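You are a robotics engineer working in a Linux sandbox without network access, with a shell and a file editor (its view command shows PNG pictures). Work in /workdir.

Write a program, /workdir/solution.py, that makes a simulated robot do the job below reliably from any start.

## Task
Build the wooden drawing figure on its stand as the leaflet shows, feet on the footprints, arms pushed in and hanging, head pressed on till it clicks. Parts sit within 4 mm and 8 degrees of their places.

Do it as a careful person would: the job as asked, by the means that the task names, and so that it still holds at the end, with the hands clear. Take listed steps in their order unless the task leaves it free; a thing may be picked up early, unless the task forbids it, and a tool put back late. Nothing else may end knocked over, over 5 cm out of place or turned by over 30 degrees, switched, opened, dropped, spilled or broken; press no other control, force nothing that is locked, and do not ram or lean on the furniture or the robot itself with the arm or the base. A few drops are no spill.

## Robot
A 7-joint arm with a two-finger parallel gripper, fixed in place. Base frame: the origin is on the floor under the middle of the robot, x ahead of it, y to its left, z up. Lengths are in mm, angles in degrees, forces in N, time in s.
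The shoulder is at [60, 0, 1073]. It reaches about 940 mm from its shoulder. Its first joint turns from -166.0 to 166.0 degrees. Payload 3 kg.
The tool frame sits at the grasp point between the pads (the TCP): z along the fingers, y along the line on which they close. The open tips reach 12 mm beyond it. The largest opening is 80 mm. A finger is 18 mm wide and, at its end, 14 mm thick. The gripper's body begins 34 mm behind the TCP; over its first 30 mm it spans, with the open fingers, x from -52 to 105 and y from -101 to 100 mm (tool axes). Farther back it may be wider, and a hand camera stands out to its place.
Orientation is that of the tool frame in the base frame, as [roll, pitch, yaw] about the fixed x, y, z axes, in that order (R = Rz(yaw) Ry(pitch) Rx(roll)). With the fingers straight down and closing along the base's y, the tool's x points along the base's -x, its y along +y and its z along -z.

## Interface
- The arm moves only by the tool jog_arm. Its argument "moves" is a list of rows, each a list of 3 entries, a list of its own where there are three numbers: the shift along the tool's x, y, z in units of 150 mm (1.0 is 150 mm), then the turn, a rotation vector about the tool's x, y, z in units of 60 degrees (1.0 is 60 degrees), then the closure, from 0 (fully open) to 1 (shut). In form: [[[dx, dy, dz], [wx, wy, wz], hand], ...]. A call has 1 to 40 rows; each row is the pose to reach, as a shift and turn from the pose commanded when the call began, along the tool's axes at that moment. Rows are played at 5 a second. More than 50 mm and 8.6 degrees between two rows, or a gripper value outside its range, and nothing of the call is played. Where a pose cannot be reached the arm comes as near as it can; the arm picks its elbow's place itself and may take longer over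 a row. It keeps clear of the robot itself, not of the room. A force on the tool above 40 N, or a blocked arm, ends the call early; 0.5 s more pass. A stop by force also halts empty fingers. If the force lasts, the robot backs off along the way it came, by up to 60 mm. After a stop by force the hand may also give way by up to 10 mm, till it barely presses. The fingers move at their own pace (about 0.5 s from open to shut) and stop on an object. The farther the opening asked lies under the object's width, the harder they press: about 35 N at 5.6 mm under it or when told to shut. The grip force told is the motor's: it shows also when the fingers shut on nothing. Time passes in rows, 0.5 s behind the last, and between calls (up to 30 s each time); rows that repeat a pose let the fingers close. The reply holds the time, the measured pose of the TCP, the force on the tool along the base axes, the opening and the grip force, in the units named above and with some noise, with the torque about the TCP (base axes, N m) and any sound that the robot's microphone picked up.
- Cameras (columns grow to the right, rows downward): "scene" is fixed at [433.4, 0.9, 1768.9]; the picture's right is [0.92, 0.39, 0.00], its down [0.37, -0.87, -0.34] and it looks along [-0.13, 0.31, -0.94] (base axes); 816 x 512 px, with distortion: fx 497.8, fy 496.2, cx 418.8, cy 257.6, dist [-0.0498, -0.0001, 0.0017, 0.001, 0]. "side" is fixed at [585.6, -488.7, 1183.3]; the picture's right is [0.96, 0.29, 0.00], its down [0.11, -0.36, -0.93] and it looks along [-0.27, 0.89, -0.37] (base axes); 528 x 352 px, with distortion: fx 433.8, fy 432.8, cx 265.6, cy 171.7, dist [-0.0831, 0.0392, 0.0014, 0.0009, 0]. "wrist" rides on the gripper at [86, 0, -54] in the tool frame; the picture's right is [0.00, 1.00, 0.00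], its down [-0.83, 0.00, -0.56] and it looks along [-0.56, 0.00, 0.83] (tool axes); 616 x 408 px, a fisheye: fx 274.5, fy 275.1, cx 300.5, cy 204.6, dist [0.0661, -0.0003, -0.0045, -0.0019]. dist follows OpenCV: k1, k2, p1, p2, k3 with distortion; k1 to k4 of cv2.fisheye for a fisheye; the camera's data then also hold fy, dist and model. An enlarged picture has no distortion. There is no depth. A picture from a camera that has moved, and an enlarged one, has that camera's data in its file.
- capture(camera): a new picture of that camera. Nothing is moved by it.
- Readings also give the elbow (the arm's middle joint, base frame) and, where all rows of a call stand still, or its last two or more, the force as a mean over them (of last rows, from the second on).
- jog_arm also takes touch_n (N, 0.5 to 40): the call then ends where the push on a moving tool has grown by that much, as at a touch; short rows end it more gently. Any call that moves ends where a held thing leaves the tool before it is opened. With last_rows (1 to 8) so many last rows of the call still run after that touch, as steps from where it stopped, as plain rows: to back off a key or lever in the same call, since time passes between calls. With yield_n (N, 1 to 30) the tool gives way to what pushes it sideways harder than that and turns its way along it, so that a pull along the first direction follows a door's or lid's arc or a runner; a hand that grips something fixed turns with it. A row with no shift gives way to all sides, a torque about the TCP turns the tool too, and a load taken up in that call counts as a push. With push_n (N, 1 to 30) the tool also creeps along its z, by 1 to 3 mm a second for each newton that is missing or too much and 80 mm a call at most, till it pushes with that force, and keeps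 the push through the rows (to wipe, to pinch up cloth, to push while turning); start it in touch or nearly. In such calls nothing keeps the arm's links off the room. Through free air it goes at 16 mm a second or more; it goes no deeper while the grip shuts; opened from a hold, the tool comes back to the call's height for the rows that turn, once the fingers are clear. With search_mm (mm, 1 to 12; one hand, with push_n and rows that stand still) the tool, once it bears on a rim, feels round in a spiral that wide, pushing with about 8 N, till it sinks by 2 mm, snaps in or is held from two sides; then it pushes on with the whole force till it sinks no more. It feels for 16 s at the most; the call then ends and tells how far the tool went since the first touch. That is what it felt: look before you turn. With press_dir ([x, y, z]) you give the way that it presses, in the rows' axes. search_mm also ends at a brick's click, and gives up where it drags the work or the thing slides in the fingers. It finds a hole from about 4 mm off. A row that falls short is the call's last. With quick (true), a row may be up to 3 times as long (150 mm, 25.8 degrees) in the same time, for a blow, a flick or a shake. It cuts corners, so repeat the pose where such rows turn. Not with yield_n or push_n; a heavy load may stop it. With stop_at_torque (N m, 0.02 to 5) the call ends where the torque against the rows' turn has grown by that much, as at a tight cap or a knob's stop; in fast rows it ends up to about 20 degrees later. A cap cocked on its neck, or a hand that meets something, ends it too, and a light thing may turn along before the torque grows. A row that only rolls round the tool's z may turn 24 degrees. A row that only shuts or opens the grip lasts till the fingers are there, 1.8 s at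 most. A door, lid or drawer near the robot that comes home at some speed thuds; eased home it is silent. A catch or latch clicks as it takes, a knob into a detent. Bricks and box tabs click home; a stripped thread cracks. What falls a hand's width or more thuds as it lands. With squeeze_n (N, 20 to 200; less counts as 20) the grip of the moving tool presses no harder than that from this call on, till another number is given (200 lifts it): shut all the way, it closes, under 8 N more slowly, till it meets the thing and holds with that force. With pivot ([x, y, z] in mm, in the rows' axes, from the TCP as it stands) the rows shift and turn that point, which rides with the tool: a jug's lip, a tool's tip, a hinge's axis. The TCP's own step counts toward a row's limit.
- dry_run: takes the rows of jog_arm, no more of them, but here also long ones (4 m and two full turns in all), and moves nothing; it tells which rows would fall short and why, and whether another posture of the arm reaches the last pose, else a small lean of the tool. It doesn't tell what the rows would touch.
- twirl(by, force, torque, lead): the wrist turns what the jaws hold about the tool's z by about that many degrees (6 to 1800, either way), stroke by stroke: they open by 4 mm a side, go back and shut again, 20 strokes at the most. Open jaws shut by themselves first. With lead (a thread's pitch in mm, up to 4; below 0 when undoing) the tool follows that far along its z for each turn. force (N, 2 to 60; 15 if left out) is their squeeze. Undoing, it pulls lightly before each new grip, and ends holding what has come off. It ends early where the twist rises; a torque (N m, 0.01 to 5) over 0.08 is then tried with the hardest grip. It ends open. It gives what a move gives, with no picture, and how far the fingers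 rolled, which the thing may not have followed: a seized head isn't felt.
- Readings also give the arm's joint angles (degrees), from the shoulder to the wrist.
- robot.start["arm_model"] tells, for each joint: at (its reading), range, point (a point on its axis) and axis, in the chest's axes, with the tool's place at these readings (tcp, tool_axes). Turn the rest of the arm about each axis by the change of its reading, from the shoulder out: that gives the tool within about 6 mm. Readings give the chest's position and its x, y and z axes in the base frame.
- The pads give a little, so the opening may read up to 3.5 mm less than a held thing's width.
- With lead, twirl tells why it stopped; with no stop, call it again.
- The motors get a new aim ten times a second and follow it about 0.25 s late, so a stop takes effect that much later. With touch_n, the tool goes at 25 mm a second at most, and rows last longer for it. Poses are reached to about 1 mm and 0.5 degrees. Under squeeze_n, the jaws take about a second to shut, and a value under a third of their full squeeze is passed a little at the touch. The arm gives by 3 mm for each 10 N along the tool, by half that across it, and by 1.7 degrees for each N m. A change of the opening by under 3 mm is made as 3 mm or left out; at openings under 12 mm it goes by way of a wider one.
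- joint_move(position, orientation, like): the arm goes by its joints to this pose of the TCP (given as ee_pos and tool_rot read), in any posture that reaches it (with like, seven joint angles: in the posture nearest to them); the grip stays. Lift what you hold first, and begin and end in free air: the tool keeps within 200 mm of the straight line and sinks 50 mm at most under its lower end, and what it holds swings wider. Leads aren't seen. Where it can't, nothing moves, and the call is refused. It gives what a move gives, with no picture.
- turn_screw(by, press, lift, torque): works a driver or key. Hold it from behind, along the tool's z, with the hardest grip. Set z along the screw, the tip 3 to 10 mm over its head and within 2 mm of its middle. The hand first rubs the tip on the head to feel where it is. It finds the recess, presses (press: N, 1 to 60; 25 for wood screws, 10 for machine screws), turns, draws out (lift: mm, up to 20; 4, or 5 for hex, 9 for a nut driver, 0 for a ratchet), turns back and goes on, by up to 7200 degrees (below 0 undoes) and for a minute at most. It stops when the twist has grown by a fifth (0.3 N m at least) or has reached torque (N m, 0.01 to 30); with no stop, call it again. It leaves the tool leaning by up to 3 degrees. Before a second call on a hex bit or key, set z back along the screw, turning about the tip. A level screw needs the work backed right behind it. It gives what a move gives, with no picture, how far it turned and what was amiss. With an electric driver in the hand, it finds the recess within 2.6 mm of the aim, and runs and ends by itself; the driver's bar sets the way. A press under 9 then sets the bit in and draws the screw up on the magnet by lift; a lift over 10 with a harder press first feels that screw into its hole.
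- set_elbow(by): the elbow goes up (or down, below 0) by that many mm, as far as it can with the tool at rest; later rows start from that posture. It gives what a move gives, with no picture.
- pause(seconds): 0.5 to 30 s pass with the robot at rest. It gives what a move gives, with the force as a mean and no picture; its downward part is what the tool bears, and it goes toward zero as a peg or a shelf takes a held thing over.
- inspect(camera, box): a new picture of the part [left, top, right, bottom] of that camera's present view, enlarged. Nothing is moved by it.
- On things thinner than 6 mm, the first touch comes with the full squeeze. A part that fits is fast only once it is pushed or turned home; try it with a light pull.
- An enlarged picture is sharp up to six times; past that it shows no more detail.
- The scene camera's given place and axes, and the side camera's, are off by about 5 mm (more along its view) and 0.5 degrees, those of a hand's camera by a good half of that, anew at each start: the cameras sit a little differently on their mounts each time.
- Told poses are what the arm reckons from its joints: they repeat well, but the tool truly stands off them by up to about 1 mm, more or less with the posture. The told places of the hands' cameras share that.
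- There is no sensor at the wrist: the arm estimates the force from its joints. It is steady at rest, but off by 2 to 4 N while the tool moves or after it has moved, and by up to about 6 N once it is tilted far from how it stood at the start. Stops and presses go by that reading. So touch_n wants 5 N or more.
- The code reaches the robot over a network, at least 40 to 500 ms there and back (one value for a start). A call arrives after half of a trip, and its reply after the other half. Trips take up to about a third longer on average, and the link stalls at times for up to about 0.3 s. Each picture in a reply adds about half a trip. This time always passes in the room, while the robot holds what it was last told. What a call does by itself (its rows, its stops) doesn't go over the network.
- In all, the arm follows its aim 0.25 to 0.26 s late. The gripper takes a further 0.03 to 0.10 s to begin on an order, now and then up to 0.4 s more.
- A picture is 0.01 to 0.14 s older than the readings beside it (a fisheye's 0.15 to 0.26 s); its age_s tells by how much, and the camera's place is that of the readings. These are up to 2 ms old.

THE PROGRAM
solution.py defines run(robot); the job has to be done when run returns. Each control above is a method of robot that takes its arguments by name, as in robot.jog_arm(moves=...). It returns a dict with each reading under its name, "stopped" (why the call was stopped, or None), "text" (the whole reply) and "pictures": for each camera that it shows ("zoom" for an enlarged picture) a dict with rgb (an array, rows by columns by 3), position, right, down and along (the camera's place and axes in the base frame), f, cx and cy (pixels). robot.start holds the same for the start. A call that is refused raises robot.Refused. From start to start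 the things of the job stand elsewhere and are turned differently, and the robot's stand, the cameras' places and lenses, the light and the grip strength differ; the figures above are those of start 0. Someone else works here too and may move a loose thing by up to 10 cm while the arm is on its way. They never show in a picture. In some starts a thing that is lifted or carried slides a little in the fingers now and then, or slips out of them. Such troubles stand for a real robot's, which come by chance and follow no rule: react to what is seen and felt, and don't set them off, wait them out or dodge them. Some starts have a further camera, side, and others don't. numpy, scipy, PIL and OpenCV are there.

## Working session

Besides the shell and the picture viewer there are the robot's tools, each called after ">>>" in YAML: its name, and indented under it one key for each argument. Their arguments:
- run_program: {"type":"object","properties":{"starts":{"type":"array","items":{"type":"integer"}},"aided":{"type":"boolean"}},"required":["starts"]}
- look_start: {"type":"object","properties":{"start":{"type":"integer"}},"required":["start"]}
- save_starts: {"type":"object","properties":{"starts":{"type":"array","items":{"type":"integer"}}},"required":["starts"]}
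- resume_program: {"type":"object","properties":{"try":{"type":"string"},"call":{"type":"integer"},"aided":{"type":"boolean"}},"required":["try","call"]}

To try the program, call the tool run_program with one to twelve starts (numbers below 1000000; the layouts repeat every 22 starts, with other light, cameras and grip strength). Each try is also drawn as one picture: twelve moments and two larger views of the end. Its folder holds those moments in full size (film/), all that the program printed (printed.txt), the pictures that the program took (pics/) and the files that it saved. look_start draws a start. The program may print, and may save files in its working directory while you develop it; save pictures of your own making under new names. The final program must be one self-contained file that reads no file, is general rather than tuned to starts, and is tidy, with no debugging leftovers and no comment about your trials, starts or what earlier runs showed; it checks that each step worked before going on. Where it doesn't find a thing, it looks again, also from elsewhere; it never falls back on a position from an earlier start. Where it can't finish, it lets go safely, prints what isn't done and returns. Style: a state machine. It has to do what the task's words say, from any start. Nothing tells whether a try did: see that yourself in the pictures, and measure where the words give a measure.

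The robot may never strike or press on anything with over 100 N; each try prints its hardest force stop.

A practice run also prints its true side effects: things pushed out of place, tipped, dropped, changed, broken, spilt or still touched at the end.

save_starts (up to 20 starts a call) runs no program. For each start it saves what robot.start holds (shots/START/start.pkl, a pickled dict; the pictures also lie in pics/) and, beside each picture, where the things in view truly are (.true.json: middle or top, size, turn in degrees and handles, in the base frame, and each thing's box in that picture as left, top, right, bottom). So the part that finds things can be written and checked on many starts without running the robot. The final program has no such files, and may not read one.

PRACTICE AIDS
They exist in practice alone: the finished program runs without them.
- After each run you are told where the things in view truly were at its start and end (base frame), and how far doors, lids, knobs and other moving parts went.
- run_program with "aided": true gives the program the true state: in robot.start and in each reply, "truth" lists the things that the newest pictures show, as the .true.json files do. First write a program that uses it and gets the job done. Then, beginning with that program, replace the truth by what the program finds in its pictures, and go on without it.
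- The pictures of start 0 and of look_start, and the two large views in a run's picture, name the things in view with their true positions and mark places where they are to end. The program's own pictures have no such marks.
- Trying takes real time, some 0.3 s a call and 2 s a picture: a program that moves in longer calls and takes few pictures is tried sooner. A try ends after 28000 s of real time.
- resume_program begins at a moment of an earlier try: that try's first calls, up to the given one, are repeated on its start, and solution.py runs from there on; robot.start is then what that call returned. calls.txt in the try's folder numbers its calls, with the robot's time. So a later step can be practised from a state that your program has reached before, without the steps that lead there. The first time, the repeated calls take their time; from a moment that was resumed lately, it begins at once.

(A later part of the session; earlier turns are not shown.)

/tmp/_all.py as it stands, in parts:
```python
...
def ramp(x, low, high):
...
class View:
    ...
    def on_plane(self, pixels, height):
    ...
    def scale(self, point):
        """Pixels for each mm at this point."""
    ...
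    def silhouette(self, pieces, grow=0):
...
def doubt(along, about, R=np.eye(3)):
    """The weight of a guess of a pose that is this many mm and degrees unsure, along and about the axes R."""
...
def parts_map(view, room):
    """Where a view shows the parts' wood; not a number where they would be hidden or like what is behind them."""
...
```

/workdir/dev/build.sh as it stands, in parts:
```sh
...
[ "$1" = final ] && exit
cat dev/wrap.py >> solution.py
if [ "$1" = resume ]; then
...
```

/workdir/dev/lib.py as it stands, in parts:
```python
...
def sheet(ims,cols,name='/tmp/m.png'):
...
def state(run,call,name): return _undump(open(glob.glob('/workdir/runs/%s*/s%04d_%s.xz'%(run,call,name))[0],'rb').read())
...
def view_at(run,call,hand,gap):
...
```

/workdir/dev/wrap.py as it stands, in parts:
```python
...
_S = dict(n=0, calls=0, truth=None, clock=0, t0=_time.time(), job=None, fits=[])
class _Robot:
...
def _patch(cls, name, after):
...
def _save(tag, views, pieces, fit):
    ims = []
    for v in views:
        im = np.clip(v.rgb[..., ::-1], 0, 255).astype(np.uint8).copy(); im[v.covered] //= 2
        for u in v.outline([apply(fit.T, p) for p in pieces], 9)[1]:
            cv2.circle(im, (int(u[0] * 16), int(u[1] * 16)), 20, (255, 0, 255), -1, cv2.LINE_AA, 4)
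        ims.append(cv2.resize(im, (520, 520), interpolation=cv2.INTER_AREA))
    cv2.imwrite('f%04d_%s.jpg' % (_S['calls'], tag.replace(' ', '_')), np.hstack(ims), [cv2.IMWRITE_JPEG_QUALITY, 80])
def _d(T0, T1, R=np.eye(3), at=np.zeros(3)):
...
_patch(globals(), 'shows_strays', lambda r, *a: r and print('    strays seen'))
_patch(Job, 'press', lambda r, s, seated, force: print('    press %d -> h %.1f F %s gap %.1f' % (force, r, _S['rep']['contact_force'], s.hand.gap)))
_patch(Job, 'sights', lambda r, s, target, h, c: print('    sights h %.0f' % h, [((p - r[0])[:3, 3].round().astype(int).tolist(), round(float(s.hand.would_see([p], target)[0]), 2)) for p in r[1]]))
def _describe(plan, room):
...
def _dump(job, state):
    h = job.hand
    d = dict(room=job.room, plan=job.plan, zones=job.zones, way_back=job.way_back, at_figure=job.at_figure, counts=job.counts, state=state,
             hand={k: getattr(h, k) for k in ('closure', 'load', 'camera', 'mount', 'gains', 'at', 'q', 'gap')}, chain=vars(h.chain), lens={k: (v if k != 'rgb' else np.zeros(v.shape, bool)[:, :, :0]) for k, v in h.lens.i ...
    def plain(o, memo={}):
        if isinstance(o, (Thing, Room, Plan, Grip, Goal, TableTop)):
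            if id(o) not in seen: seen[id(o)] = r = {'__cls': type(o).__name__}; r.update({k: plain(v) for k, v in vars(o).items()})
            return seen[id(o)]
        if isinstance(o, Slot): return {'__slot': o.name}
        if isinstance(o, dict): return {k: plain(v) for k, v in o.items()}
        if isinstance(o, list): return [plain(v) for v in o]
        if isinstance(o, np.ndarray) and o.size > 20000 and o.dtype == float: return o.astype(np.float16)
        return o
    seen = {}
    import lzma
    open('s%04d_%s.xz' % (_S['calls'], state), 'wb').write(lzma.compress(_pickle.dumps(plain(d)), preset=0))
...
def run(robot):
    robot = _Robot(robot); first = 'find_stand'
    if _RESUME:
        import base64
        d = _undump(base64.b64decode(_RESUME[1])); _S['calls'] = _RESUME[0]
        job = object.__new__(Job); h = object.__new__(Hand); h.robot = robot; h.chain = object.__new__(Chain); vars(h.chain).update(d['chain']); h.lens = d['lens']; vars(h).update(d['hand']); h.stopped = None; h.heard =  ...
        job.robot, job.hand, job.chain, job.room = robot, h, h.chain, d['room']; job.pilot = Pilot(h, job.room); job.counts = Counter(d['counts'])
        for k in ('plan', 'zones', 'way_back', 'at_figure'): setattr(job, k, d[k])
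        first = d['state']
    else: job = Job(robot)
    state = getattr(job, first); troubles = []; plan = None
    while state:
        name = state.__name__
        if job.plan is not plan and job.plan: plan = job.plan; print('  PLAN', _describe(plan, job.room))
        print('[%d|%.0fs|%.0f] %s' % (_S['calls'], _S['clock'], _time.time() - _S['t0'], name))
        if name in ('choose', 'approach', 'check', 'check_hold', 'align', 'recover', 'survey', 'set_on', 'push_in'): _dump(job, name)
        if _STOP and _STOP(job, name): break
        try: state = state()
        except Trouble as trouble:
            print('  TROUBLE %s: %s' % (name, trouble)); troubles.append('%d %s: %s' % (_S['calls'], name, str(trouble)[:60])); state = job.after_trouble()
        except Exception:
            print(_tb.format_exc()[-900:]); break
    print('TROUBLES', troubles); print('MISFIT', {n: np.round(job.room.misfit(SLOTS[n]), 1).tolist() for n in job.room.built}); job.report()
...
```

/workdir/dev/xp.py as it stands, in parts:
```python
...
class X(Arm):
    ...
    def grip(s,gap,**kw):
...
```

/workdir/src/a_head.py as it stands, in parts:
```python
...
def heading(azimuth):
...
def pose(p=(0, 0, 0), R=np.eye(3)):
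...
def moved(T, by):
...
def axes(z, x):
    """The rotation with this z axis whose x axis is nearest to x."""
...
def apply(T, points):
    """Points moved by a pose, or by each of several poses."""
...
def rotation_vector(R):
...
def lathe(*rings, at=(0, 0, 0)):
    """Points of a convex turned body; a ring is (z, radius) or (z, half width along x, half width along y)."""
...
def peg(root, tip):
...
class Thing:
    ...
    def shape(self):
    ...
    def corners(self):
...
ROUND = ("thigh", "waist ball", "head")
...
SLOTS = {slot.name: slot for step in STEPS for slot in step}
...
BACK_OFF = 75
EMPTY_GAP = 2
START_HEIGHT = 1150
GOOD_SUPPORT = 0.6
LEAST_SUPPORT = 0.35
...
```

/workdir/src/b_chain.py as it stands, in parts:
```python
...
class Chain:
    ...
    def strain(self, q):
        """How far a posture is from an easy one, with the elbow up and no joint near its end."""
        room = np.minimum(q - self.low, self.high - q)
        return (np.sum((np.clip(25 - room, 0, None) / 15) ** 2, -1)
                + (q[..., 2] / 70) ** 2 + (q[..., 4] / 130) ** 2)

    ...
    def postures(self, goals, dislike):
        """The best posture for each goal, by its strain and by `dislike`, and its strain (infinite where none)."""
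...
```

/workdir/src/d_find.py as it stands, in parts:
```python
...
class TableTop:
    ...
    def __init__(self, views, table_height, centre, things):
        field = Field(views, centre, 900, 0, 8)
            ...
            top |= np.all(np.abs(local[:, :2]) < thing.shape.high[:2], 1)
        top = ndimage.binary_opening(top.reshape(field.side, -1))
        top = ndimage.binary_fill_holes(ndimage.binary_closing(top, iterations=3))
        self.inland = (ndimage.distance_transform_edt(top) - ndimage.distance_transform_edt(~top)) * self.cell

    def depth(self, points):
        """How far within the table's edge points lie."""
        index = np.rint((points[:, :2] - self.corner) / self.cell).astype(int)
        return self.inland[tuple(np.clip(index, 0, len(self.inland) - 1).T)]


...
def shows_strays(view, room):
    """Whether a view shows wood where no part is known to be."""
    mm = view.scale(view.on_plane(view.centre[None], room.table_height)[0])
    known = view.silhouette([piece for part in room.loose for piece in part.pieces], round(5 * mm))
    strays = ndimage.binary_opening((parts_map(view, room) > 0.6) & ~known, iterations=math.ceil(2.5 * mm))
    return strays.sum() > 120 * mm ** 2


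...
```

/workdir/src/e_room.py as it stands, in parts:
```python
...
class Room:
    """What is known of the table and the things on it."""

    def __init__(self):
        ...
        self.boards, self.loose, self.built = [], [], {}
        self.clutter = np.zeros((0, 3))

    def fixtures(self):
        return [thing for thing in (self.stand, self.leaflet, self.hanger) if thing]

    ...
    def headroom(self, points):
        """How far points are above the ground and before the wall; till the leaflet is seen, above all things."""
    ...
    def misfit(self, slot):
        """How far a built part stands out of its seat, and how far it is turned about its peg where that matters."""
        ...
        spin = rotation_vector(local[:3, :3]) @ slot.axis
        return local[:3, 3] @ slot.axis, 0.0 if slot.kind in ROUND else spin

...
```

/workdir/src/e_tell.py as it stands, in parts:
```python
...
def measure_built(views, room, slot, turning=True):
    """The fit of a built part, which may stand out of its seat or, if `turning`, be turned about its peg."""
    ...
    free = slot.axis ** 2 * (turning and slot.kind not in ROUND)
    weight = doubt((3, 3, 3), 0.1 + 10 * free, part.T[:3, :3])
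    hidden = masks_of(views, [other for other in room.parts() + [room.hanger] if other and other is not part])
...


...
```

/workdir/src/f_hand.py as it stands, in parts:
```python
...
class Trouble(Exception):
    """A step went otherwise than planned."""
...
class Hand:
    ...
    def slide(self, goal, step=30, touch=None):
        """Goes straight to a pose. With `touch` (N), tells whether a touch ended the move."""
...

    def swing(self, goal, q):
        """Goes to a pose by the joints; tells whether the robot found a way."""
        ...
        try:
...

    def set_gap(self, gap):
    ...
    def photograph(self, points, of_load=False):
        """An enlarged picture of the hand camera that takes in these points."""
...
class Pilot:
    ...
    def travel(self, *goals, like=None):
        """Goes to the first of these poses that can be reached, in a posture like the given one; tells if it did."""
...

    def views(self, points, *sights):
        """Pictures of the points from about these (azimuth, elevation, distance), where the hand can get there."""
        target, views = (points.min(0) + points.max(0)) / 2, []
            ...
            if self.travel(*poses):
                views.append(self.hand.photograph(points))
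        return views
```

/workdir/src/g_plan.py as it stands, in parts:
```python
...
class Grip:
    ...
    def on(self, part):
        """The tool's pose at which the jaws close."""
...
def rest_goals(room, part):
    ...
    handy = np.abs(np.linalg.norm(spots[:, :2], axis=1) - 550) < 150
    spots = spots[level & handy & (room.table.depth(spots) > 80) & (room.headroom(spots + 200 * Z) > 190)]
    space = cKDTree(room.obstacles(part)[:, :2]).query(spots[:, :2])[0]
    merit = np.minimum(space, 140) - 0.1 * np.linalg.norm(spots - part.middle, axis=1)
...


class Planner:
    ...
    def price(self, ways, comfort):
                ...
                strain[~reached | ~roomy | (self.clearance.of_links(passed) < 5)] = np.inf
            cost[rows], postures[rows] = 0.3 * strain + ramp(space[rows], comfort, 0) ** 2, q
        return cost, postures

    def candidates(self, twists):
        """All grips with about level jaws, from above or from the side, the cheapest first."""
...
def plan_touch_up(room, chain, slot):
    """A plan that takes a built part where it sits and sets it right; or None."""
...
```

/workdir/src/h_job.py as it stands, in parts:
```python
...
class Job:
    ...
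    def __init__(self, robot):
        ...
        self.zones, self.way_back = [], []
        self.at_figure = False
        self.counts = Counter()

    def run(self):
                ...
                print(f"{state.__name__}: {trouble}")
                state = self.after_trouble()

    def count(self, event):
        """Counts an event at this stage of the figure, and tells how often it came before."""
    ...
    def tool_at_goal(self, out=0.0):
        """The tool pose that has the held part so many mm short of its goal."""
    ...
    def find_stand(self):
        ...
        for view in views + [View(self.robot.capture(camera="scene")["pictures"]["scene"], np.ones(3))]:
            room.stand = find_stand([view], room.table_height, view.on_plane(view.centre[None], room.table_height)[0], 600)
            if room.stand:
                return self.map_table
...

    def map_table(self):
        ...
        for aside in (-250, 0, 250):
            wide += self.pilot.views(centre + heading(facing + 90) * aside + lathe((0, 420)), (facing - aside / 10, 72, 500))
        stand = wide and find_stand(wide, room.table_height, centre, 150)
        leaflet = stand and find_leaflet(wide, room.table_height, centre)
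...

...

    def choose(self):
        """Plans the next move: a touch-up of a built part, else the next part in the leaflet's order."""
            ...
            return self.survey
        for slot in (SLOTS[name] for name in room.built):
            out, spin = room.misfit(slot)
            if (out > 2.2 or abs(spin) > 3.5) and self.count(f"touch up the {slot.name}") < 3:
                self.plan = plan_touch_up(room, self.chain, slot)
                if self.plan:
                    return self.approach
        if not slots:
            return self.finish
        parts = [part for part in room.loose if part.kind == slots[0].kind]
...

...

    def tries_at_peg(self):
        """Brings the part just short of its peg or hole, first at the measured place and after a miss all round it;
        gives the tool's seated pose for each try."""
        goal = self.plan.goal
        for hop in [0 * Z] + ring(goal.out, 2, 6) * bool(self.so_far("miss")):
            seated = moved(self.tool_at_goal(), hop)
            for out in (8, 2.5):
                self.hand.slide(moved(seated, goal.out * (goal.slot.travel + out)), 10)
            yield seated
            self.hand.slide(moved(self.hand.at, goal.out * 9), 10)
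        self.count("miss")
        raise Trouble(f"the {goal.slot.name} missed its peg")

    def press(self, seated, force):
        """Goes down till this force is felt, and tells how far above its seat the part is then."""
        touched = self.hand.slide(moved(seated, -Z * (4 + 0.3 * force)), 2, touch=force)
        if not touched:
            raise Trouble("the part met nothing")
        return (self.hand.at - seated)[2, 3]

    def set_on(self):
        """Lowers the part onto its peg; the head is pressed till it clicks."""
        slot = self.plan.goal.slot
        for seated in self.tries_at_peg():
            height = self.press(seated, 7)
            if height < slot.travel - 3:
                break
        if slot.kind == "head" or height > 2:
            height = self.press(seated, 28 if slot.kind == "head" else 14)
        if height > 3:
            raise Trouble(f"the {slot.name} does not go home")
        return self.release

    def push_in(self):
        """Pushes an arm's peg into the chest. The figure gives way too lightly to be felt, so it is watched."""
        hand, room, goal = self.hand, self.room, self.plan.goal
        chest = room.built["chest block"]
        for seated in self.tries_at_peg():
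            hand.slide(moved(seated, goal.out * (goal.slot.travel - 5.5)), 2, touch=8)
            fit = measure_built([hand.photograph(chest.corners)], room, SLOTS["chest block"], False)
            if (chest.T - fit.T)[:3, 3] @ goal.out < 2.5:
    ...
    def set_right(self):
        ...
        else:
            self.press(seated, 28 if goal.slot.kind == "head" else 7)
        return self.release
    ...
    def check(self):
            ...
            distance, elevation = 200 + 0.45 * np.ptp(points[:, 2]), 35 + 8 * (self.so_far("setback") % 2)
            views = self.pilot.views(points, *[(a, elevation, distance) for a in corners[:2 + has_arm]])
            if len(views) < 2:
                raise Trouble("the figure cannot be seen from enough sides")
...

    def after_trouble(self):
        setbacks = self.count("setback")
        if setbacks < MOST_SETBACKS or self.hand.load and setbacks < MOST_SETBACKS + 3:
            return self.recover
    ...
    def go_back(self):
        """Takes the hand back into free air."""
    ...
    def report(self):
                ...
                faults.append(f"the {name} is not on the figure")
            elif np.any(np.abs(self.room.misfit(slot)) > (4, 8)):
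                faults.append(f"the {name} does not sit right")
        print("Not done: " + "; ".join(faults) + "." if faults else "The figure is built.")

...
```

View /tmp/m.png

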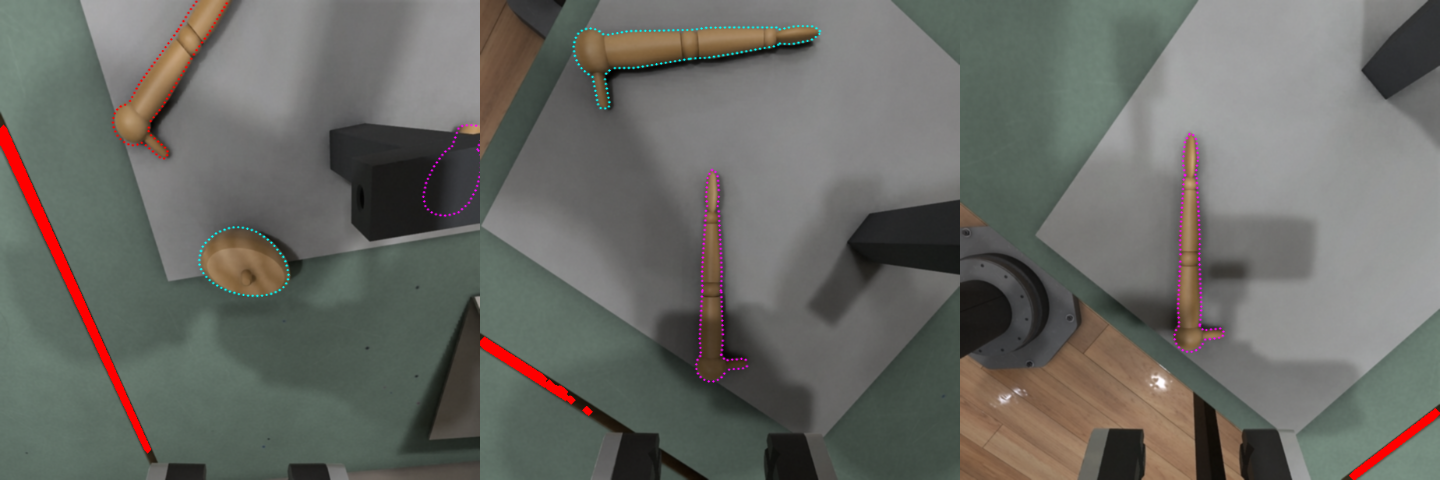

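```bash
cd /workdir/dev && cat > s5.py <<'EOF'
from lib import *
import os
for run in ('024_start0','024_start1','024_start4'):
  for f in sorted(glob.glob('../runs/%s/s*_approach.xz'%run)):
    c=int(os.path.basename(f)[1:5])
    d=state(run,c,'approach'); room=d['room']
    if d['plan'].part not in room.loose: continue
    view=view_at(run,c+1,d['hand'],d['plan'].grip.opening)
    mm = view.scale(view.on_plane(view.centre[None], room.table_height)[0])
    known = view.silhouette([piece for part in room.loose for piece in part.pieces], round(5 * mm))
    pm=parts_map(view, room) > 0.6
    strays = ndimage.binary_opening(pm & ~known, iterations=math.ceil(2.5 * mm))
    g=view.rgb[...,1]; med=np.median(g); r=view.rgb[...,0]
    q=lambda m:np.percentile(r[m],[10,50,90])/med if m.any() else ''
    print(run,c,d['plan'].part.kind,int(strays.sum()/mm**2),int(med),'stray',q(strays),'parts',q(pm&known))
EOF
python s5.py
```

```text
024_start0 70 lower leg 0 95 stray  parts [0.69 1.03 1.85]
024_start0 114 lower leg 0 103 stray  parts [0.61 0.82 1.39]
024_start0 160 thigh 0 112 stray  parts [0.5  0.82 1.65]
024_start0 207 thigh 0 113 stray  parts [0.69 0.84 1.15]
024_start0 246 hip block 2353 106 stray [0.3  0.37 0.47] parts [0.7  1.23 1.47]
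024_start0 269 hip block 1863 103 stray [0.31 0.38 0.47] parts [0.7  1.23 1.48]
024_start0 312 waist ball 0 105 stray  parts [0.76 1.19 1.59]
024_start0 362 chest block 322 103 stray [0.32 0.38 0.46] parts [0.56 1.16 1.5 ]
024_start0 386 chest block 710 113 stray [0.3  0.38 0.47] parts [0.56 1.16 1.5 ]
024_start0 430 head 983 126 stray [0.35 0.39 0.48] parts [0.68 1.21 1.56]
024_start0 454 head 879 113 stray [0.35 0.39 0.48] parts [0.69 1.32 1.6 ]
024_start1 68 lower leg 0 112 stray  parts [0.66 0.83 1.16]
024_start1 153 lower leg 0 122 stray  parts [0.68 0.97 1.47]
024_start1 197 thigh 0 113 stray  parts [0.57 0.77 1.5 ]
024_start1 242 thigh 0 115 stray  parts [0.56 0.85 1.87]
024_start1 290 hip block 0 125 stray  parts [0.73 1.25 1.73]
024_start1 337 waist ball 0 119 stray  parts [0.87 1.48 1.83]
024_start1 378 chest block 1137 136 stray [0.3  0.36 0.44] parts [0.79 1.12 1.5 ]
024_start1 402 chest block 1373 141 stray [0.26 0.36 0.43] parts [0.78 1.1  1.45]
024_start1 429 chest block 822 136 stray [0.26 0.35 0.43] parts [0.76 1.1  1.42]
024_start1 473 head 2581 112 stray [0.28 0.4  1.02] parts [0.71 1.03 1.58]
024_start1 496 head 1101 112 stray [0.3  0.39 1.04] parts [0.72 1.06 1.56]
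024_start4 69 lower leg 0 107 stray  parts [0.86 1.76 2.01]
024_start4 117 lower leg 0 111 stray  parts [0.7  1.01 1.58]
024_start4 163 thigh 0 115 stray  parts [0.65 0.98 1.75]
024_start4 209 thigh 0 117 stray  parts [0.76 1.02 1.29]
024_start4 253 hip block 65 109 stray [0.72 0.77 0.83] parts [0.64 1.07 1.44]
024_start4 340 waist ball 0 117 stray  parts [0.59 1.31 1.48]
024_start4 385 chest block 3308 106 stray [0.32 0.39 0.5 ] parts [0.89 1.32 1.64]
024_start4 406 chest block 1280 107 stray [0.31 0.36 0.45] parts [0.77 1.21 1.62]
024_start4 433 chest block 5413 108 stray [0.33 0.41 0.61] parts [0.66 1.24 1.55]
024_start4 478 head 0 95 stray  parts [0.77 1.2  1.88]
024_start4 591 arm 680 98 stray [0.32 0.44 0.53] parts [0.69 1.19 1.57]
024_start4 617 arm 914 111 stray [0.3  0.41 0.52] parts [0.69 1.17 1.56]
024_start4 708 arm 569 121 stray [0.41 0.47 0.59] parts [0.77 1.08 1.35]
024_start4 732 arm 568 110 stray [0.41 0.46 0.59] parts [0.77 1.08 1.37]
```

```bash
cd /workdir && python - <<'EOF'
def sub(f,a,b,n=1):
    s=open(f).read(); assert s.count(a)>=1,(f,a[:60]); open(f,'w').write(s.replace(a,b) if n==0 else s.replace(a,b,n))
sub('src/b_chain.py','''        """How far a posture is from an easy one, with the elbow up and no joint near its end."""
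        room = np.minimum(q - self.low, self.high - q)
        return (np.sum((np.clip(25 - room, 0, None) / 15) ** 2, -1)
                + (q[..., 2] / 70) ** 2 + (q[..., 4] / 130) ** 2)''','''        """How far a posture is from an easy one, with the elbow up and not far back, and no joint near its end."""
        room = np.minimum(q - self.low, self.high - q)
        elbow_back = -np.sin(np.radians(q[..., 1])) * np.cos(np.radians(q[..., 0]))
        return (np.sum((np.clip(25 - room, 0, None) / 15) ** 2, -1) + (np.clip(elbow_back - 0.5, 0, None) / 0.1) ** 2
                + (q[..., 2] / 70) ** 2 + (q[..., 4] / 130) ** 2)''')
sub('src/d_find.py','''    strays = ndimage.binary_opening((parts_map(view, room) > 0.6) & ~known, iterations=math.ceil(2.5 * mm))
''','''    bright = view.rgb[..., 0] > 0.62 * np.median(view.rgb[..., 1])
    strays = ndimage.binary_opening((parts_map(view, room) > 0.6) & bright & ~known, iterations=math.ceil(2.5 * mm))
''')
sub('src/d_find.py','''"""Whether a view shows wood where no part is known to be."""''','''"""Whether a view shows bright wood where no part is known to be."""''')
sub('src/d_find.py','''        top = ndimage.binary_opening(top.reshape(field.side, -1))
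        top = ndimage.binary_fill_holes(ndimage.binary_closing(top, iterations=3))
        self.inland = (ndimage.distance_transform_edt(top) - ndimage.distance_transform_edt(~top)) * self.cell

    def depth(self, points):
        """How far within the table's edge points lie."""
        index = np.rint((points[:, :2] - self.corner) / self.cell).astype(int)
        return self.inland[tuple(np.clip(index, 0, len(self.inland) - 1).T)]
''','''        top = top.reshape(field.side, -1)
        self.plain = ndimage.distance_transform_edt(top) * self.cell
        top = ndimage.binary_fill_holes(ndimage.binary_closing(ndimage.binary_opening(top), iterations=3))
        self.inland = (ndimage.distance_transform_edt(top) - ndimage.distance_transform_edt(~top)) * self.cell

    def cells(self, points):
        index = np.rint((points[:, :2] - self.corner) / self.cell).astype(int)
        return tuple(np.clip(index, 0, len(self.inland) - 1).T)

    def depth(self, points):
        """How far within the table's edge points lie."""
        return self.inland[self.cells(points)]

    def smooth_round(self, points):
        """How far round points the top shows no seam or mark."""
        return self.plain[self.cells(points)]
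''')
sub('src/g_plan.py','''    spots = spots[level & handy & (room.table.depth(spots) > 80) & (room.headroom(spots + 200 * Z) > 190)]
''','''    safe = (room.table.depth(spots) > 80) & (room.table.smooth_round(spots) > 0.6 * reach)
    spots = spots[level & handy & safe & (room.headroom(spots + 200 * Z) > 190)]
''')
sub('src/e_room.py','''        self.clutter = np.zeros((0, 3))

''','''        self.clutter = np.zeros((0, 3))
        self.shunned = []

''')
sub('src/e_room.py','''    """What is known of the table and the things on it."""''','''    """What is known of the table and the things on it. `shunned` lists tool poses at which a step went wrong."""''')
sub('src/g_plan.py','''            cost[rows], postures[rows] = 0.3 * strain + ramp(space[rows], comfort, 0) ** 2, q
        return cost, postures''','''            cost[rows], postures[rows] = 0.3 * strain + ramp(space[rows], comfort, 0) ** 2, q
        for failed in self.room.shunned:
            cost += ramp(np.linalg.norm((ways[0][0] - failed)[:, :3] * [60, 60, 60, 1], axis=(1, 2)), 50, 10)
        return cost, postures''')
sub('src/f_hand.py','''    def swing(self, goal, q):''','''    def home_in(self, goal):
        """Goes straight to a pose near by, and makes up for what the arm falls short."""
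        for _ in range(3):
            self.slide(goal, 10)
            if np.linalg.norm((self.at - goal)[:3, 3]) < 0.25:
                break

    def swing(self, goal, q):''')
sub('src/f_hand.py','''    def views(self, points, *sights):
        """Pictures of the points from about these (azimuth, elevation, distance), where the hand can get there."""''','''    def views(self, points, *sights, details=()):
        """Pictures of the points, or of each of these details of them, from about these (azimuth, elevation,
        distance), where the hand can get there."""''')
sub('src/f_hand.py','''                views.append(self.hand.photograph(points))''','''                views += [self.hand.photograph(detail) for detail in details or [points]]''')
sub('src/e_tell.py','''    weight = doubt((3, 3, 3), 0.1 + 10 * free, part.T[:3, :3])''','''    weight = doubt((3, 3, 3), (1 if slot.kind == "arm" else 0.1) + 10 * free, part.T[:3, :3])''')

J='src/h_job.py'
sub(J,'''        self.at_figure = False
        self.counts = Counter()''','''        self.at_figure = self.clicked = False
        self.counts = Counter()''')
sub(J,'''                state = self.after_trouble()''','''                state = self.after_trouble(state)''')
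sub(J,'''            room.stand = find_stand([view], room.table_height, view.on_plane(view.centre[None], room.table_height)[0], 600)
''','''            centre = view.on_plane(view.centre[None], room.table_height)[0]
            room.stand = find_stand([view], room.table_height, centre, 600)
''')
sub(J,'''            wide += self.pilot.views(centre + heading(facing + 90) * aside + lathe((0, 420)), (facing - aside / 10, 72, 500))
''','''            spot = centre + heading(facing + 90) * aside
            wide += self.pilot.views(spot + lathe((0, 420)), (facing - aside / 10, 72, 500))
''')
sub(J,'''        for slot in (SLOTS[name] for name in room.built):
            out, spin = room.misfit(slot)
            if (out > 2.2 or abs(spin) > 3.5) and self.count(f"touch up the {slot.name}") < 3:
                self.plan = plan_touch_up(room, self.chain, slot)
                if self.plan:
                    return self.approach
''','''        for slot in (SLOTS[name] for name in room.built):
            if self.wants_touch_up(slot) and self.count(f"touch up the {slot.name}") < 3:
                if slot.kind == "head":
                    return self.press_head
                self.plan = plan_touch_up(room, self.chain, slot)
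                if self.plan:
                    return self.approach
''')
sub(J,'''    def choose(self):''','''    def wants_touch_up(self, slot):
        """Whether a built part is too far off its seat; one that carries others is left alone for longer."""
        carries = any(slot.name in SLOTS[name].carriers for name in self.room.built)
        limits = (3, 5.5) if carries else (2.2, 4)
        return np.any(self.room.misfit(slot) > limits) or slot.kind == "head" and not self.clicked

    def choose(self):''')
sub('src/e_room.py','''        return local[:3, 3] @ slot.axis, 0.0 if slot.kind in ROUND else spin''','''        return np.array([local[:3, 3] @ slot.axis, 0.0 if slot.kind in ROUND else abs(spin)])''')
s=open(J).read()
a=s.index('    def tries_at_peg(self):'); b=s.index('    def push_in(self):')
s=s[:a]+'''    def tries_at_peg(self):
        """Brings the part just short of its peg or hole, first at the measured place and then all round it, starting
        along the camera's line of sight; gives the tool's seated pose for each try."""
        hand, goal = self.hand, self.plan.goal
        across = axes(goal.out, (hand.at @ hand.camera - goal.T)[:3, 3])
        for hop in [0 * Z] + [across @ heading(angle) * 2 for angle in (0, 180, 60, 240, 120, 300)]:
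            seated = moved(self.tool_at_goal(), hop)
            hand.slide(moved(seated, goal.out * (goal.slot.travel + 8)), 10)
            hand.home_in(moved(seated, goal.out * (goal.slot.travel + 3)))
            yield seated
            hand.slide(moved(hand.at, goal.out * 9), 10)
        raise Trouble(f"the {goal.slot.name} missed its peg")

    def press(self, seated, force, step=2):
        """Goes down till this force is felt, and tells how far above its seated pose the tool is then."""
        if not self.hand.slide(moved(seated, -Z * (4 + 0.35 * force)), step, touch=force):
            raise Trouble("nothing was felt where the seat should be")
        return (self.hand.at - seated)[2, 3]

    def set_on(self):
        """Lowers the part onto its peg. The head stays half way down, to be pressed on later."""
        goal = self.plan.goal
        for seated in self.tries_at_peg():
            height = self.press(seated, 7)
            if height < goal.slot.travel - 3:
                break
        if goal.slot.kind == "head":
            goal.T, self.clicked = moved(goal.T, Z * height), False
        elif height > 2.5:
            self.press(seated, 14)
        return self.release

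    def press_head(self):
        """Presses on the head's crown with the shut fingertips till it clicks."""
        hand, room, slot = self.hand, self.room, SLOTS["head"]
        head = room.built["head"]
        crown = apply(head.T, Z * (head.shape.high[2] + FINGER_REACH))
        tools = np.array([pose(crown + 35 * Z, axes(-Z, heading(azimuth))) for azimuth in range(0, 360, 30)])
        strain = self.chain.postures(tools, lambda q: 0 * q[:, 0])[1]
        hand.set_gap(1)
        if not self.pilot.travel(*tools[np.argsort(strain)]):
            raise Trouble("there is no clear way to the head")
        self.at_figure, self.way_back = True, [hand.at]
        fit = measure_built([hand.photograph(head.corners)], room, slot)
        if fit.support < LEAST_SUPPORT or np.linalg.norm((fit.T - head.T)[:3, 3]) > 6:
            raise Trouble("the head is not where it was")
        seated = pose(crown - Z * room.misfit(slot)[0], hand.at[:3, :3])
        hand.home_in(pose(crown + 5 * Z, hand.at[:3, :3]))
        for force in (24, 30):
            self.press(seated, force, 1)
            self.clicked |= "snap" in hand.heard or "click" in hand.heard
            if self.clicked:
                break
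        self.go_back()
        return self.check

'''+s[b:]
open(J,'w').write(s)
sub(J,'''            self.press(seated, 28 if goal.slot.kind == "head" else 7)''','''            self.press(seated, 7)''')
sub(J,'''            views = self.pilot.views(points, *[(a, elevation, distance) for a in corners[:2 + has_arm]])
            if len(views) < 2:''','''            levels = np.arange(centre[2] + 50, points[:, 2].max() + 30, 110)
            bands = [points[np.abs(points[:, 2] - level) < 60] for level in levels]
            bands = [band for band in bands if len(band)]
            views = self.pilot.views(points, *[(a, elevation, distance) for a in corners[:2 + has_arm]], details=bands)
            if len(views) < 2 * len(bands):''')
sub(J,'''    def after_trouble(self):
        setbacks = self.count("setback")
''','''    def after_trouble(self, state):
        """Notes the tool pose that went wrong, and picks the state that deals with it."""
        if state in (self.approach, self.take):
            self.room.shunned.append(self.plan.grip.on(self.plan.part))
        elif self.hand.load:
            self.room.shunned.append(self.tool_at_goal())
        setbacks = self.count("setback")
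''')
sub(J,'''            elif np.any(np.abs(self.room.misfit(slot)) > (4, 8)):
                faults.append(f"the {name} does not sit right")
''','''            elif np.any(self.room.misfit(slot) > (4, 8)):
                faults.append(f"the {name} does not sit right")
            elif slot.kind == "head" and not self.clicked:
                faults.append("the head has not clicked")
''')
sub('src/a_head.py','EMPTY_GAP = 2\n','EMPTY_GAP = 2\nFINGER_REACH = 12\n')
W='dev/wrap.py'
sub(W,"state = job.after_trouble()","state = job.after_trouble(state)")
sub(W,"at_figure=job.at_figure,","at_figure=job.at_figure, clicked=job.clicked,")
sub(W,"        first = d['state']","        first = d['state']; job.clicked = d.get('clicked', False); job.room.shunned = getattr(job.room, 'shunned', [])\n        if job.room.table and not hasattr(job.room.table, 'plain'): job.room.table.plain = job.room.table.inland")
sub(W,"lambda r, s, seated, force:","lambda r, s, seated, force, step=2:")
sub(W,"'set_on', 'push_in')","'set_on', 'push_in', 'press_head')")
sub(W,"_patch(Job, 'sights'","_patch(Hand, 'home_in', lambda r, s, goal: print('    home_in call', _S['calls'], (s.at - goal)[:3, 3].round(2).tolist(), rotation_vector(s.at[:3, :3] @ goal[:3, :3].T).round(2).tolist()))\n_patch(Job, 'sights'")
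sub(W,"    cv2.imwrite('f%04d","    ims = ims[-6:]\n    cv2.imwrite('f%04d")
EOF
awk 'length>120{print FILENAME": "FNR}' src/*.py; dev/build.sh resume 024_start0 430 choose
```

```text
(no output)
```

>>> resume_program:
  try: "024_start0"
  call: 430

```text
start 0: the program ran to its end; ended at 1315 s after 582 calls; force stops 0; side effects: none; picture: runs/027_start0/film.png
truly, at the start (base frame, mm): figure stand middle [384.0, 360.0, 761.0], turned -32.0 degrees; wooden lower leg middle [187.0, 592.0, 799.0], turned 89.0 degrees; wooden thigh middle [117.0, 540.0, 791.0], turned -82.0 degrees; wooden arm middle [524.0, 243.0, 756.0], turned -102.0 degrees; wooden lower leg middle [174.0, 711.0, 799.0], turned -113.0 degrees; wooden thigh middle [86.0, 738.0, 791.0], turned 71.0 degrees; wooden arm middle [494.0, 141.0, 756.0], turned 138.0 degrees; wooden hip block middle [636.0, 153.0, 784.0], turned -63.0 degrees; wooden waist ball middle [133.0, 461.0, 758.0], turned -126.0 degrees; wooden chest block middle [593.0, 50.0, 786.0], turned -36.0 degrees; wooden head middle [529.0, 103.0, 762.0], turned 14.0 degrees; leg parts board middle [140.0, 642.0, 749.0], turned -45.0 degrees
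truly, at the end (base frame, mm): figure stand middle [384.0, 360.0, 761.0], turned -32.0 degrees; wooden lower leg middle [363.0, 359.0, 812.0], turned -32.0 degrees; wooden thigh middle [369.0, 370.0, 888.0], turned 7.0 degrees; wooden arm middle [411.0, 342.0, 954.0], turned 144.0 degrees; wooden lower leg middle [392.0, 341.0, 812.0], turned -32.0 degrees; wooden thigh middle [399.0, 352.0, 888.0], turned -95.0 degrees; wooden arm middle [362.0, 385.0, 953.0], turned -34.0 degrees; wooden hip block middle [384.0, 361.0, 952.0], turned -33.0 degrees; wooden waist ball middle [384.0, 361.0, 960.0], turned 3.0 degrees; wooden chest block middle [384.0, 361.0, 1006.0], turned -36.0 degrees; wooden head middle [384.0, 361.0, 1057.0], turned 8.0 degrees; drawing figure leaflet middle [580.0, 609.0, 873.0], turned -47.0 degrees
n [-2.9 -0.5  2. ] [-0. -0.  0.]
    built chest block     n9 sup 0.78/325 vs drawn [-2.9 -0.3  2.4] [ 0.2  0.2 -1.4]
    built head            n9 sup 0.92/129 vs drawn [-2.6 -0.3  2.1] [ 0.1  0.  -0. ]
    built left arm        n9 sup 0.82/692 vs drawn [-2.  -1.1  1.4] [0.5 2.  1.2]
    built right arm       n9 sup 0.83/706 vs drawn [-12.1   0.1  -2.4] [  6.6 -10.7   1.1]
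[970|1256s|660] choose
[970|1256s|660] press_head
    built head            n1 sup 0.99/163 vs drawn [-2.6  0.3  1.6] [ 0.1  0.  -0. ]
    home_in call 980 [0.09, -0.1, -0.13] [-0.09, 0.05, 0.2]
  TROUBLE press_head: nothing was felt where the seat should be
[981|1275s|677] recover
[983|1277s|681] find_figure
[992|1288s|691] check
    built right lower leg n9 sup 0.65/466 vs drawn [-4.  -0.5  2.3] [0.  0.  1.1]
    built left lower leg  n9 sup 0.66/459 vs drawn [-4.2  1.1  2.3] [-0.2  0.1  1. ]
    built right thigh     n9 sup 0.79/316 vs drawn [-4.  -0.1  1.5] [0.2 0.1 0. ]
    built left thigh      n9 sup 0.68/271 vs drawn [-3.8  1.6  1.8] [0.1 0.  0. ]
    built hip block       n9 sup 0.88/166 vs drawn [-3.5  0.3  1.3] [-0.  -0.1  1.1]
    built waist ball      n9 sup 1.00/38 vs drawn [-3.4  0.3  1.1] [-0. -0.  0.]
    built chest block     n9 sup 0.85/327 vs drawn [-3.6  0.6  1.8] [ 0.2  0.2 -1.2]
    built head            n9 sup 0.76/139 vs drawn [-3.3  0.3  1.6] [ 0.1  0.  -0. ]
    built left arm        n9 sup 0.78/734 vs drawn [-2.6 -0.4  0.7] [0.5 2.2 0.7]
    built right arm       n9 sup 0.83/739 vs drawn [-12.9   0.9  -3. ] [  6.4 -11.    1.3]
[1011|1308s|710] choose
[1011|1308s|714] finish
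TROUBLES ['514 press_head: nothing was felt where the seat should be', '548 press_head: nothing was felt where the seat should be', '585 press_head: nothing was felt where the seat should be', '684 press_head: nothing was felt where the seat should be', '726 press_head: nothing was felt where the seat should be', '769 press_head: nothing was felt where the seat should be', '896 press_head: nothing was felt where the seat should be', '939 press_head: nothing was felt where the seat should be', '981 press_head: nothing was felt where the seat should be']
MISFIT {'right lower leg': [2.3, 1.1], 'left lower leg': [2.3, 1.0], 'right thigh': [-0.8, 0.0], 'left thigh': [-0.5, 0.0], 'hip block': [-0.3, 2.0], 'waist ball': [-0.2, 0.0], 'chest block': [0.4, 1.2], 'head': [-0.1, 0.0], 'left arm': [0.9, 0.3], 'right arm': [9.5, 6.3]}
Not done: the head has not clicked; the right arm does not sit right.
```

```bash
cd /workdir && grep -v "built .*\(leg\|thigh\|hip\|waist\)" runs/027_start0/printed.txt | cut -c1-170 | head -120
```

```text
  PLAN chest block tilt 0 cost 0.00 | z 49.5 open 37/53 tw 0 | pick lean 0 | place lean 0 from -154 cam - spin 0 | exit [ 0.  0. 50.]
[430|0s|1] choose
  PLAN head tilt 76 cost 1.36 | z 37.2 open 31/47 tw 0 | pick lean 36 | place lean 40 from 78 cam down spin 75 | exit [ 0.  0. 50.]
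[430|0s|1] approach
    loose head        n1 sup 1.00/50 d [-0.  -1.8 -0. ] [-0.   0.  -0.2]
    loose head        n2 sup 0.92/302 d [-1.   1.1 -1.2] [ 0.5 -0.1  0.3]
[438|584s|9] take
[443|592s|14] carry
[450|605s|28] check_hold
    held  head        sup 0.99/166 d [ 0.5 -2.2  0.4] [ 0.5 -0.3 -0.3] gap 28.2
[452|606s|31] align
    sights h 47 [([0, 0, 0], 0.96)]
    built chest block     n1 sup 0.91/253 vs drawn [ 0.4 -0.6  0.3] [-0.  -0.  -0.5]
    sights h 24 [([0, 0, 0], 1.0), ([-25, 38, 0], 1.0)]
    held  head        sup 0.99/166 d [-0.1  0.1 -0.1] [0.1 0.6 0.1] gap 28.2
    built chest block     n3 sup 0.79/759 vs drawn [ 0.2 -1.3 -0.2] [ 0.   0.1 -0.5]
[464|615s|49] set_on
    home_in call 466 [0.16, -0.05, 0.07] [0.2, -0.26, 0.35]
    press 7 -> h 11.9 F [0.1, 0.2, 1.3] gap 28.2
    home_in call 472 [0.3, 0.38, -0.13] [-0.25, -0.14, -0.06]
    press 7 -> h 11.8 F [-0.6, 0.2, 2.2] gap 28.2
    home_in call 478 [-0.38, -0.09, -0.23] [-0.45, 0.37, 0.05]
    press 7 -> h 11.7 F [-0.3, -0.9, 1.7] gap 28.2
    home_in call 484 [0.85, 0.34, 0.07] [-0.05, -0.23, -0.02]
    press 7 -> h 6.8 F [-0.5, -0.5, 1.1] gap 28.2
[485|637s|96] release
[488|642s|100] check
    built chest block     n6 sup 0.93/340 vs drawn [-0.2  0.1  0.3] [ 0.   0.1 -0.8]
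    built head            n6 sup 0.96/250 vs drawn [ 0.  -0.3  6.3] [ 0.1 -0.  -0. ]
[505|662s|119] choose
[505|662s|119] press_head
    built head            n1 sup 0.99/171 vs drawn [ 0.3 -0.3  6.1] [ 0.1 -0.   0. ]
    home_in call 513 [0.14, -0.37, -0.5] [0.14, 0.04, 0.0]
      heard snap call 514
  TROUBLE press_head: nothing was felt where the seat should be
[514|678s|139] recover
[516|680s|142] find_figure
[525|691s|150] check
    built chest block     n6 sup 0.96/336 vs drawn [-0.2  0.4  0.3] [0.1 0.1 0.3]
    built head            n6 sup 1.00/102 vs drawn [0.  0.2 0.1] [ 0.1 -0.  -0. ]
[539|706s|165] choose
[539|706s|165] press_head
    built head            n1 sup 0.97/159 vs drawn [0.1 0.3 0. ] [ 0.1 -0.  -0. ]
    home_in call 547 [-0.19, -0.45, 0.49] [0.0, 0.0, 0.0]
  TROUBLE press_head: nothing was felt where the seat should be
[548|720s|178] recover
[550|723s|181] find_figure
[563|741s|193] check
    built chest block     n6 sup 0.95/342 vs drawn [-0.8 -0.1  0.8] [0.1 0.1 1. ]
    built head            n6 sup 1.00/85 vs drawn [-0.5 -0.2  0.6] [ 0.1  0.  -0. ]
[576|756s|205] choose
[576|756s|205] press_head
    built head            n1 sup 0.96/161 vs drawn [-0.4 -0.5  0.5] [ 0.1 -0.  -0. ]
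    home_in call 584 [0.08, -0.16, 0.31] [0.14, -0.04, -0.3]
  TROUBLE press_head: nothing was felt where the seat should be
[585|770s|217] recover
[587|773s|220] find_figure
[600|791s|231] check
    built chest block     n6 sup 0.95/350 vs drawn [-1.2  0.   1.4] [0.1 0.1 2.3]
    built head            n6 sup 1.00/91 vs drawn [-1.1 -0.2  1.1] [ 0.1  0.  -0. ]
[613|804s|243] choose
  PLAN left arm tilt 90 cost 3.20 | z -43.0 open 16/32 tw 0 | pick lean 10 | place lean 47 from -64 cam up spin -35 | exit [  0.   0. 170.]
[613|804s|249] approach
    loose arm         n1 sup 0.94/107 d [-0.3 -0.2 -0. ] [-0.1  0.  -0.4]
    loose arm         n2 sup 0.90/377 d [-0.5 -0.2  0.1] [-0.8  0.9  0. ]
[622|822s|259] take
[627|832s|266] carry
[631|839s|271] check_hold
    held  arm         sup 0.96/224 d [-0.  -1.2  1.2] [ 1.3  0.8 -0.6] gap 13.9
[633|840s|274] align
    sights h 70 [([-6, -10, 28], 1.0)]
    built chest block     n1 sup 0.99/150 vs drawn [-1.2  0.1  0.9] [0.1 0.1 2.3]
    sights h 28 [([10, 15, 24], 1.0), ([-16, -25, 3], 1.0)]
    held  arm         sup 0.96/227 d [ 0.1  0.  -0. ] [-0.   0.1  0.1] gap 13.9
    built chest block     n3 sup 0.58/443 vs drawn [-2.  -0.   0.5] [0.1 0.1 2.2]
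[645|849s|284] push_in
    home_in call 649 [0.17, -0.44, -0.09] [0.16, -0.23, -0.08]
    built chest block     n1 sup 1.00/153 vs drawn [-2.5  0.7  1.1] [0.1 0.1 2.2]
[653|858s|297] release
[656|863s|301] check
    built chest block     n9 sup 0.82/402 vs drawn [-1.3 -0.1  1.1] [0.1 0.1 1.4]
    built head            n9 sup 0.81/362 vs drawn [-1.1 -0.2  0.7] [0.1 0.  0. ]
    built left arm        n9 sup 0.77/782 vs drawn [-0.4  1.4 -0. ] [0.9 2.1 1.6]
[675|882s|318] choose
[675|882s|318] press_head
    built head            n1 sup 0.96/158 vs drawn [-1.  -0.4  0.6] [0.1 0.  0. ]
    home_in call 683 [0.64, 0.2, 0.04] [-0.14, 0.04, -0.5]
  TROUBLE press_head: nothing was felt where the seat should be
[684|897s|330] recover
[686|900s|332] find_figure
[698|916s|344] check
    built chest block     n9 sup 0.79/439 vs drawn [-1.5 -0.   1.7] [0.2 0.2 1.8]
    built head            n9 sup 0.82/151 vs drawn [-1.2 -0.4  1.4] [0.1 0.  0. ]
    built left arm        n9 sup 0.83/799 vs drawn [-0.5  1.5  0.5] [0.7 2.3 2.2]
[718|938s|364] choose
[718|938s|364] press_head
    built head            n1 sup 0.96/158 vs drawn [-1.6 -0.3  1. ] [ 0.1  0.  -0. ]
    home_in call 725 [-0.1, -0.07, -0.12] [0.0, 0.0, 0.0]
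  TROUBLE press_head: nothing was felt where the seat should be
[726|951s|376] recover
[728|953s|379] find_figure
[741|972s|390] check
    built chest block     n9 sup 0.80/435 vs drawn [-1.7 -0.4  1.8] [0.2 0.2 2.3]
    built head            n9 sup 0.71/140 vs drawn [-1.5 -0.5  1.4] [0.1 0.  0. ]
    built left arm        n9 sup 0.72/758 vs drawn [-0.9  2.   0.5] [0.4 2.2 2.1]
[760|992s|407] choose
[760|992s|407] press_head
    built head            n1 sup 0.97/160 vs drawn [-1.5 -0.6  1.5] [ 0.1  0.  -0. ]
    home_in call 768 [-0.13, 0.04, -0.36] [-0.09, -0.05, -0.4]
  TROUBLE press_head: nothing was felt where the seat should be
[769|1007s|418] recover
[771|1010s|420] find_figure
[784|1028s|430] check
    built chest block     n9 sup 0.74/442 vs drawn [-2.3 -0.5  2.1] [0.3 0.2 3.3]
    built head            n9 sup 0.99/157 vs drawn [-2.  -0.8  1.7] [ 0.1  0.1 -0. ]
    built left arm        n9 sup 0.84/795 vs drawn [-1.4  2.1  0.9] [0.4 2.2 2.9]
[803|1048s|448] choose
  PLAN right arm tilt 88 cost 1.32 | z -65.0 open 14/30 tw 0 | pick lean 8 | place lean 57 from 118 cam down spin -25 | exit [ 0.  0. 50.]
[803|1048s|451] approach
    loose arm         n1 sup 0.92/120 d [-0.4 -0.3 -0. ] [ 0.   0.1 -0.2]
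```

```bash
cd /workdir && grep -v "built .*\(leg\|thigh\|hip\|waist\)" runs/027_start0/printed.txt | cut -c1-170 | sed -n 121,152p; ls runs/027_start0 | grep "^f08" | tr '\n' ' '; cd dev; python - <<'EOF'
from lib import *
d='../runs/027_start0/'
F=[f for f in sorted(glob.glob(d+'f08[2-9]*.jpg')) if 'loose' not in f]
ims=[]
for f in F[:7]:
    im=cv2.imread(f); ims.append(cv2.resize(im[:,-520:],(390,390)))
    if 'right_arm' in f: ims.append(cv2.resize(im[:,520:1040],(390,390)))
print([f[-28:] for f in F[:7]])
sheet(ims[:8],4)
EOF
```

```text
    loose arm         n2 sup 0.85/343 d [-0.3 -0.3 -1.2] [ 0.1  0.4 -0.3]
[811|1063s|459] take
[816|1071s|464] carry
[823|1083s|476] check_hold
    held  arm         sup 0.80/89 d [-1.4 -1.7 -0.2] [-0.1  0.8 -0.1] gap 12.5
[825|1084s|478] align
    sights h 70 [([0, 0, 0], 0.95)]
    built chest block     n1 sup 0.88/103 vs drawn [-3.  -0.4  1.6] [0.2 0.2 3.3]
    sights h 28 [([-9, -15, 41], 0.92), ([15, 23, 36], 0.67)]
    held  arm         sup 0.76/93 d [-0.3 -0.1  0. ] [-0.2 -0.8  0.2] gap 12.5
    built chest block     n3 sup 0.70/338 vs drawn [-2.4 -0.8  2. ] [0.2 0.2 3.3]
[837|1093s|490] push_in
    home_in call 841 [0.06, 0.22, 0.38] [-0.11, 0.08, 0.33]
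    built chest block     n1 sup 0.64/25 vs drawn [0.4 2.8 2.3] [0.2 0.2 3.3]
    home_in call 848 [-0.18, 0.3, 1.12] [0.02, -0.11, 0.29]
    built chest block     n1 sup 0.61/23 vs drawn [0.7 3.3 1.9] [0.2 0.2 3.3]
    home_in call 855 [0.39, -0.56, -0.37] [-0.22, 0.32, -0.22]
    built chest block     n1 sup 0.73/26 vs drawn [-0.3  2.9  2.3] [0.2 0.2 3.3]
[859|1114s|518] release
[862|1119s|530] check
    built chest block     n9 sup 0.69/330 vs drawn [-2.7 -0.6  1.9] [ 0.2  0.2 -1. ]
    built head            n9 sup 0.99/360 vs drawn [-2.4 -0.6  1.4] [ 0.1  0.  -0. ]
    built left arm        n9 sup 0.81/686 vs drawn [-1.7 -0.8  0.9] [0.6 2.  2.5]
    built right arm       n9 sup 0.83/696 vs drawn [-11.4  -0.8  -2.5] [ 9.  -9.8  2.1]
[884|1145s|554] choose
[884|1145s|554] press_head
    built head            n1 sup 1.00/161 vs drawn [-2.3 -0.5  1.5] [ 0.1  0.  -0. ]
    home_in call 895 [0.35, 0.06, -0.52] [-0.09, 0.05, -0.3]
  TROUBLE press_head: nothing was felt where the seat should be
[896|1166s|573] recover
[898|1168s|576] find_figure
[907|1179s|586] check
f0803_built_left_arm.jpg f0809_loose_arm.jpg f0811_loose_arm.jpg f0824_held_arm.jpg f0829_built_chest_block.jpg f0836_held_arm.jpg f0837_built_chest_block.jpg f0843_built_chest_block.jpg f0850_built_chest_block.jpg f0857_built_chest_block.jpg f0884_built_right_arm.jpg ['27_start0/f0824_held_arm.jpg', '/f0829_built_chest_block.jpg', '27_start0/f0836_held_arm.jpg', '/f0837_built_chest_block.jpg', '/f0843_built_chest_block.jpg', '/f0850_built_chest_block.jpg', '/f0857_built_chest_block.jpg']
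```

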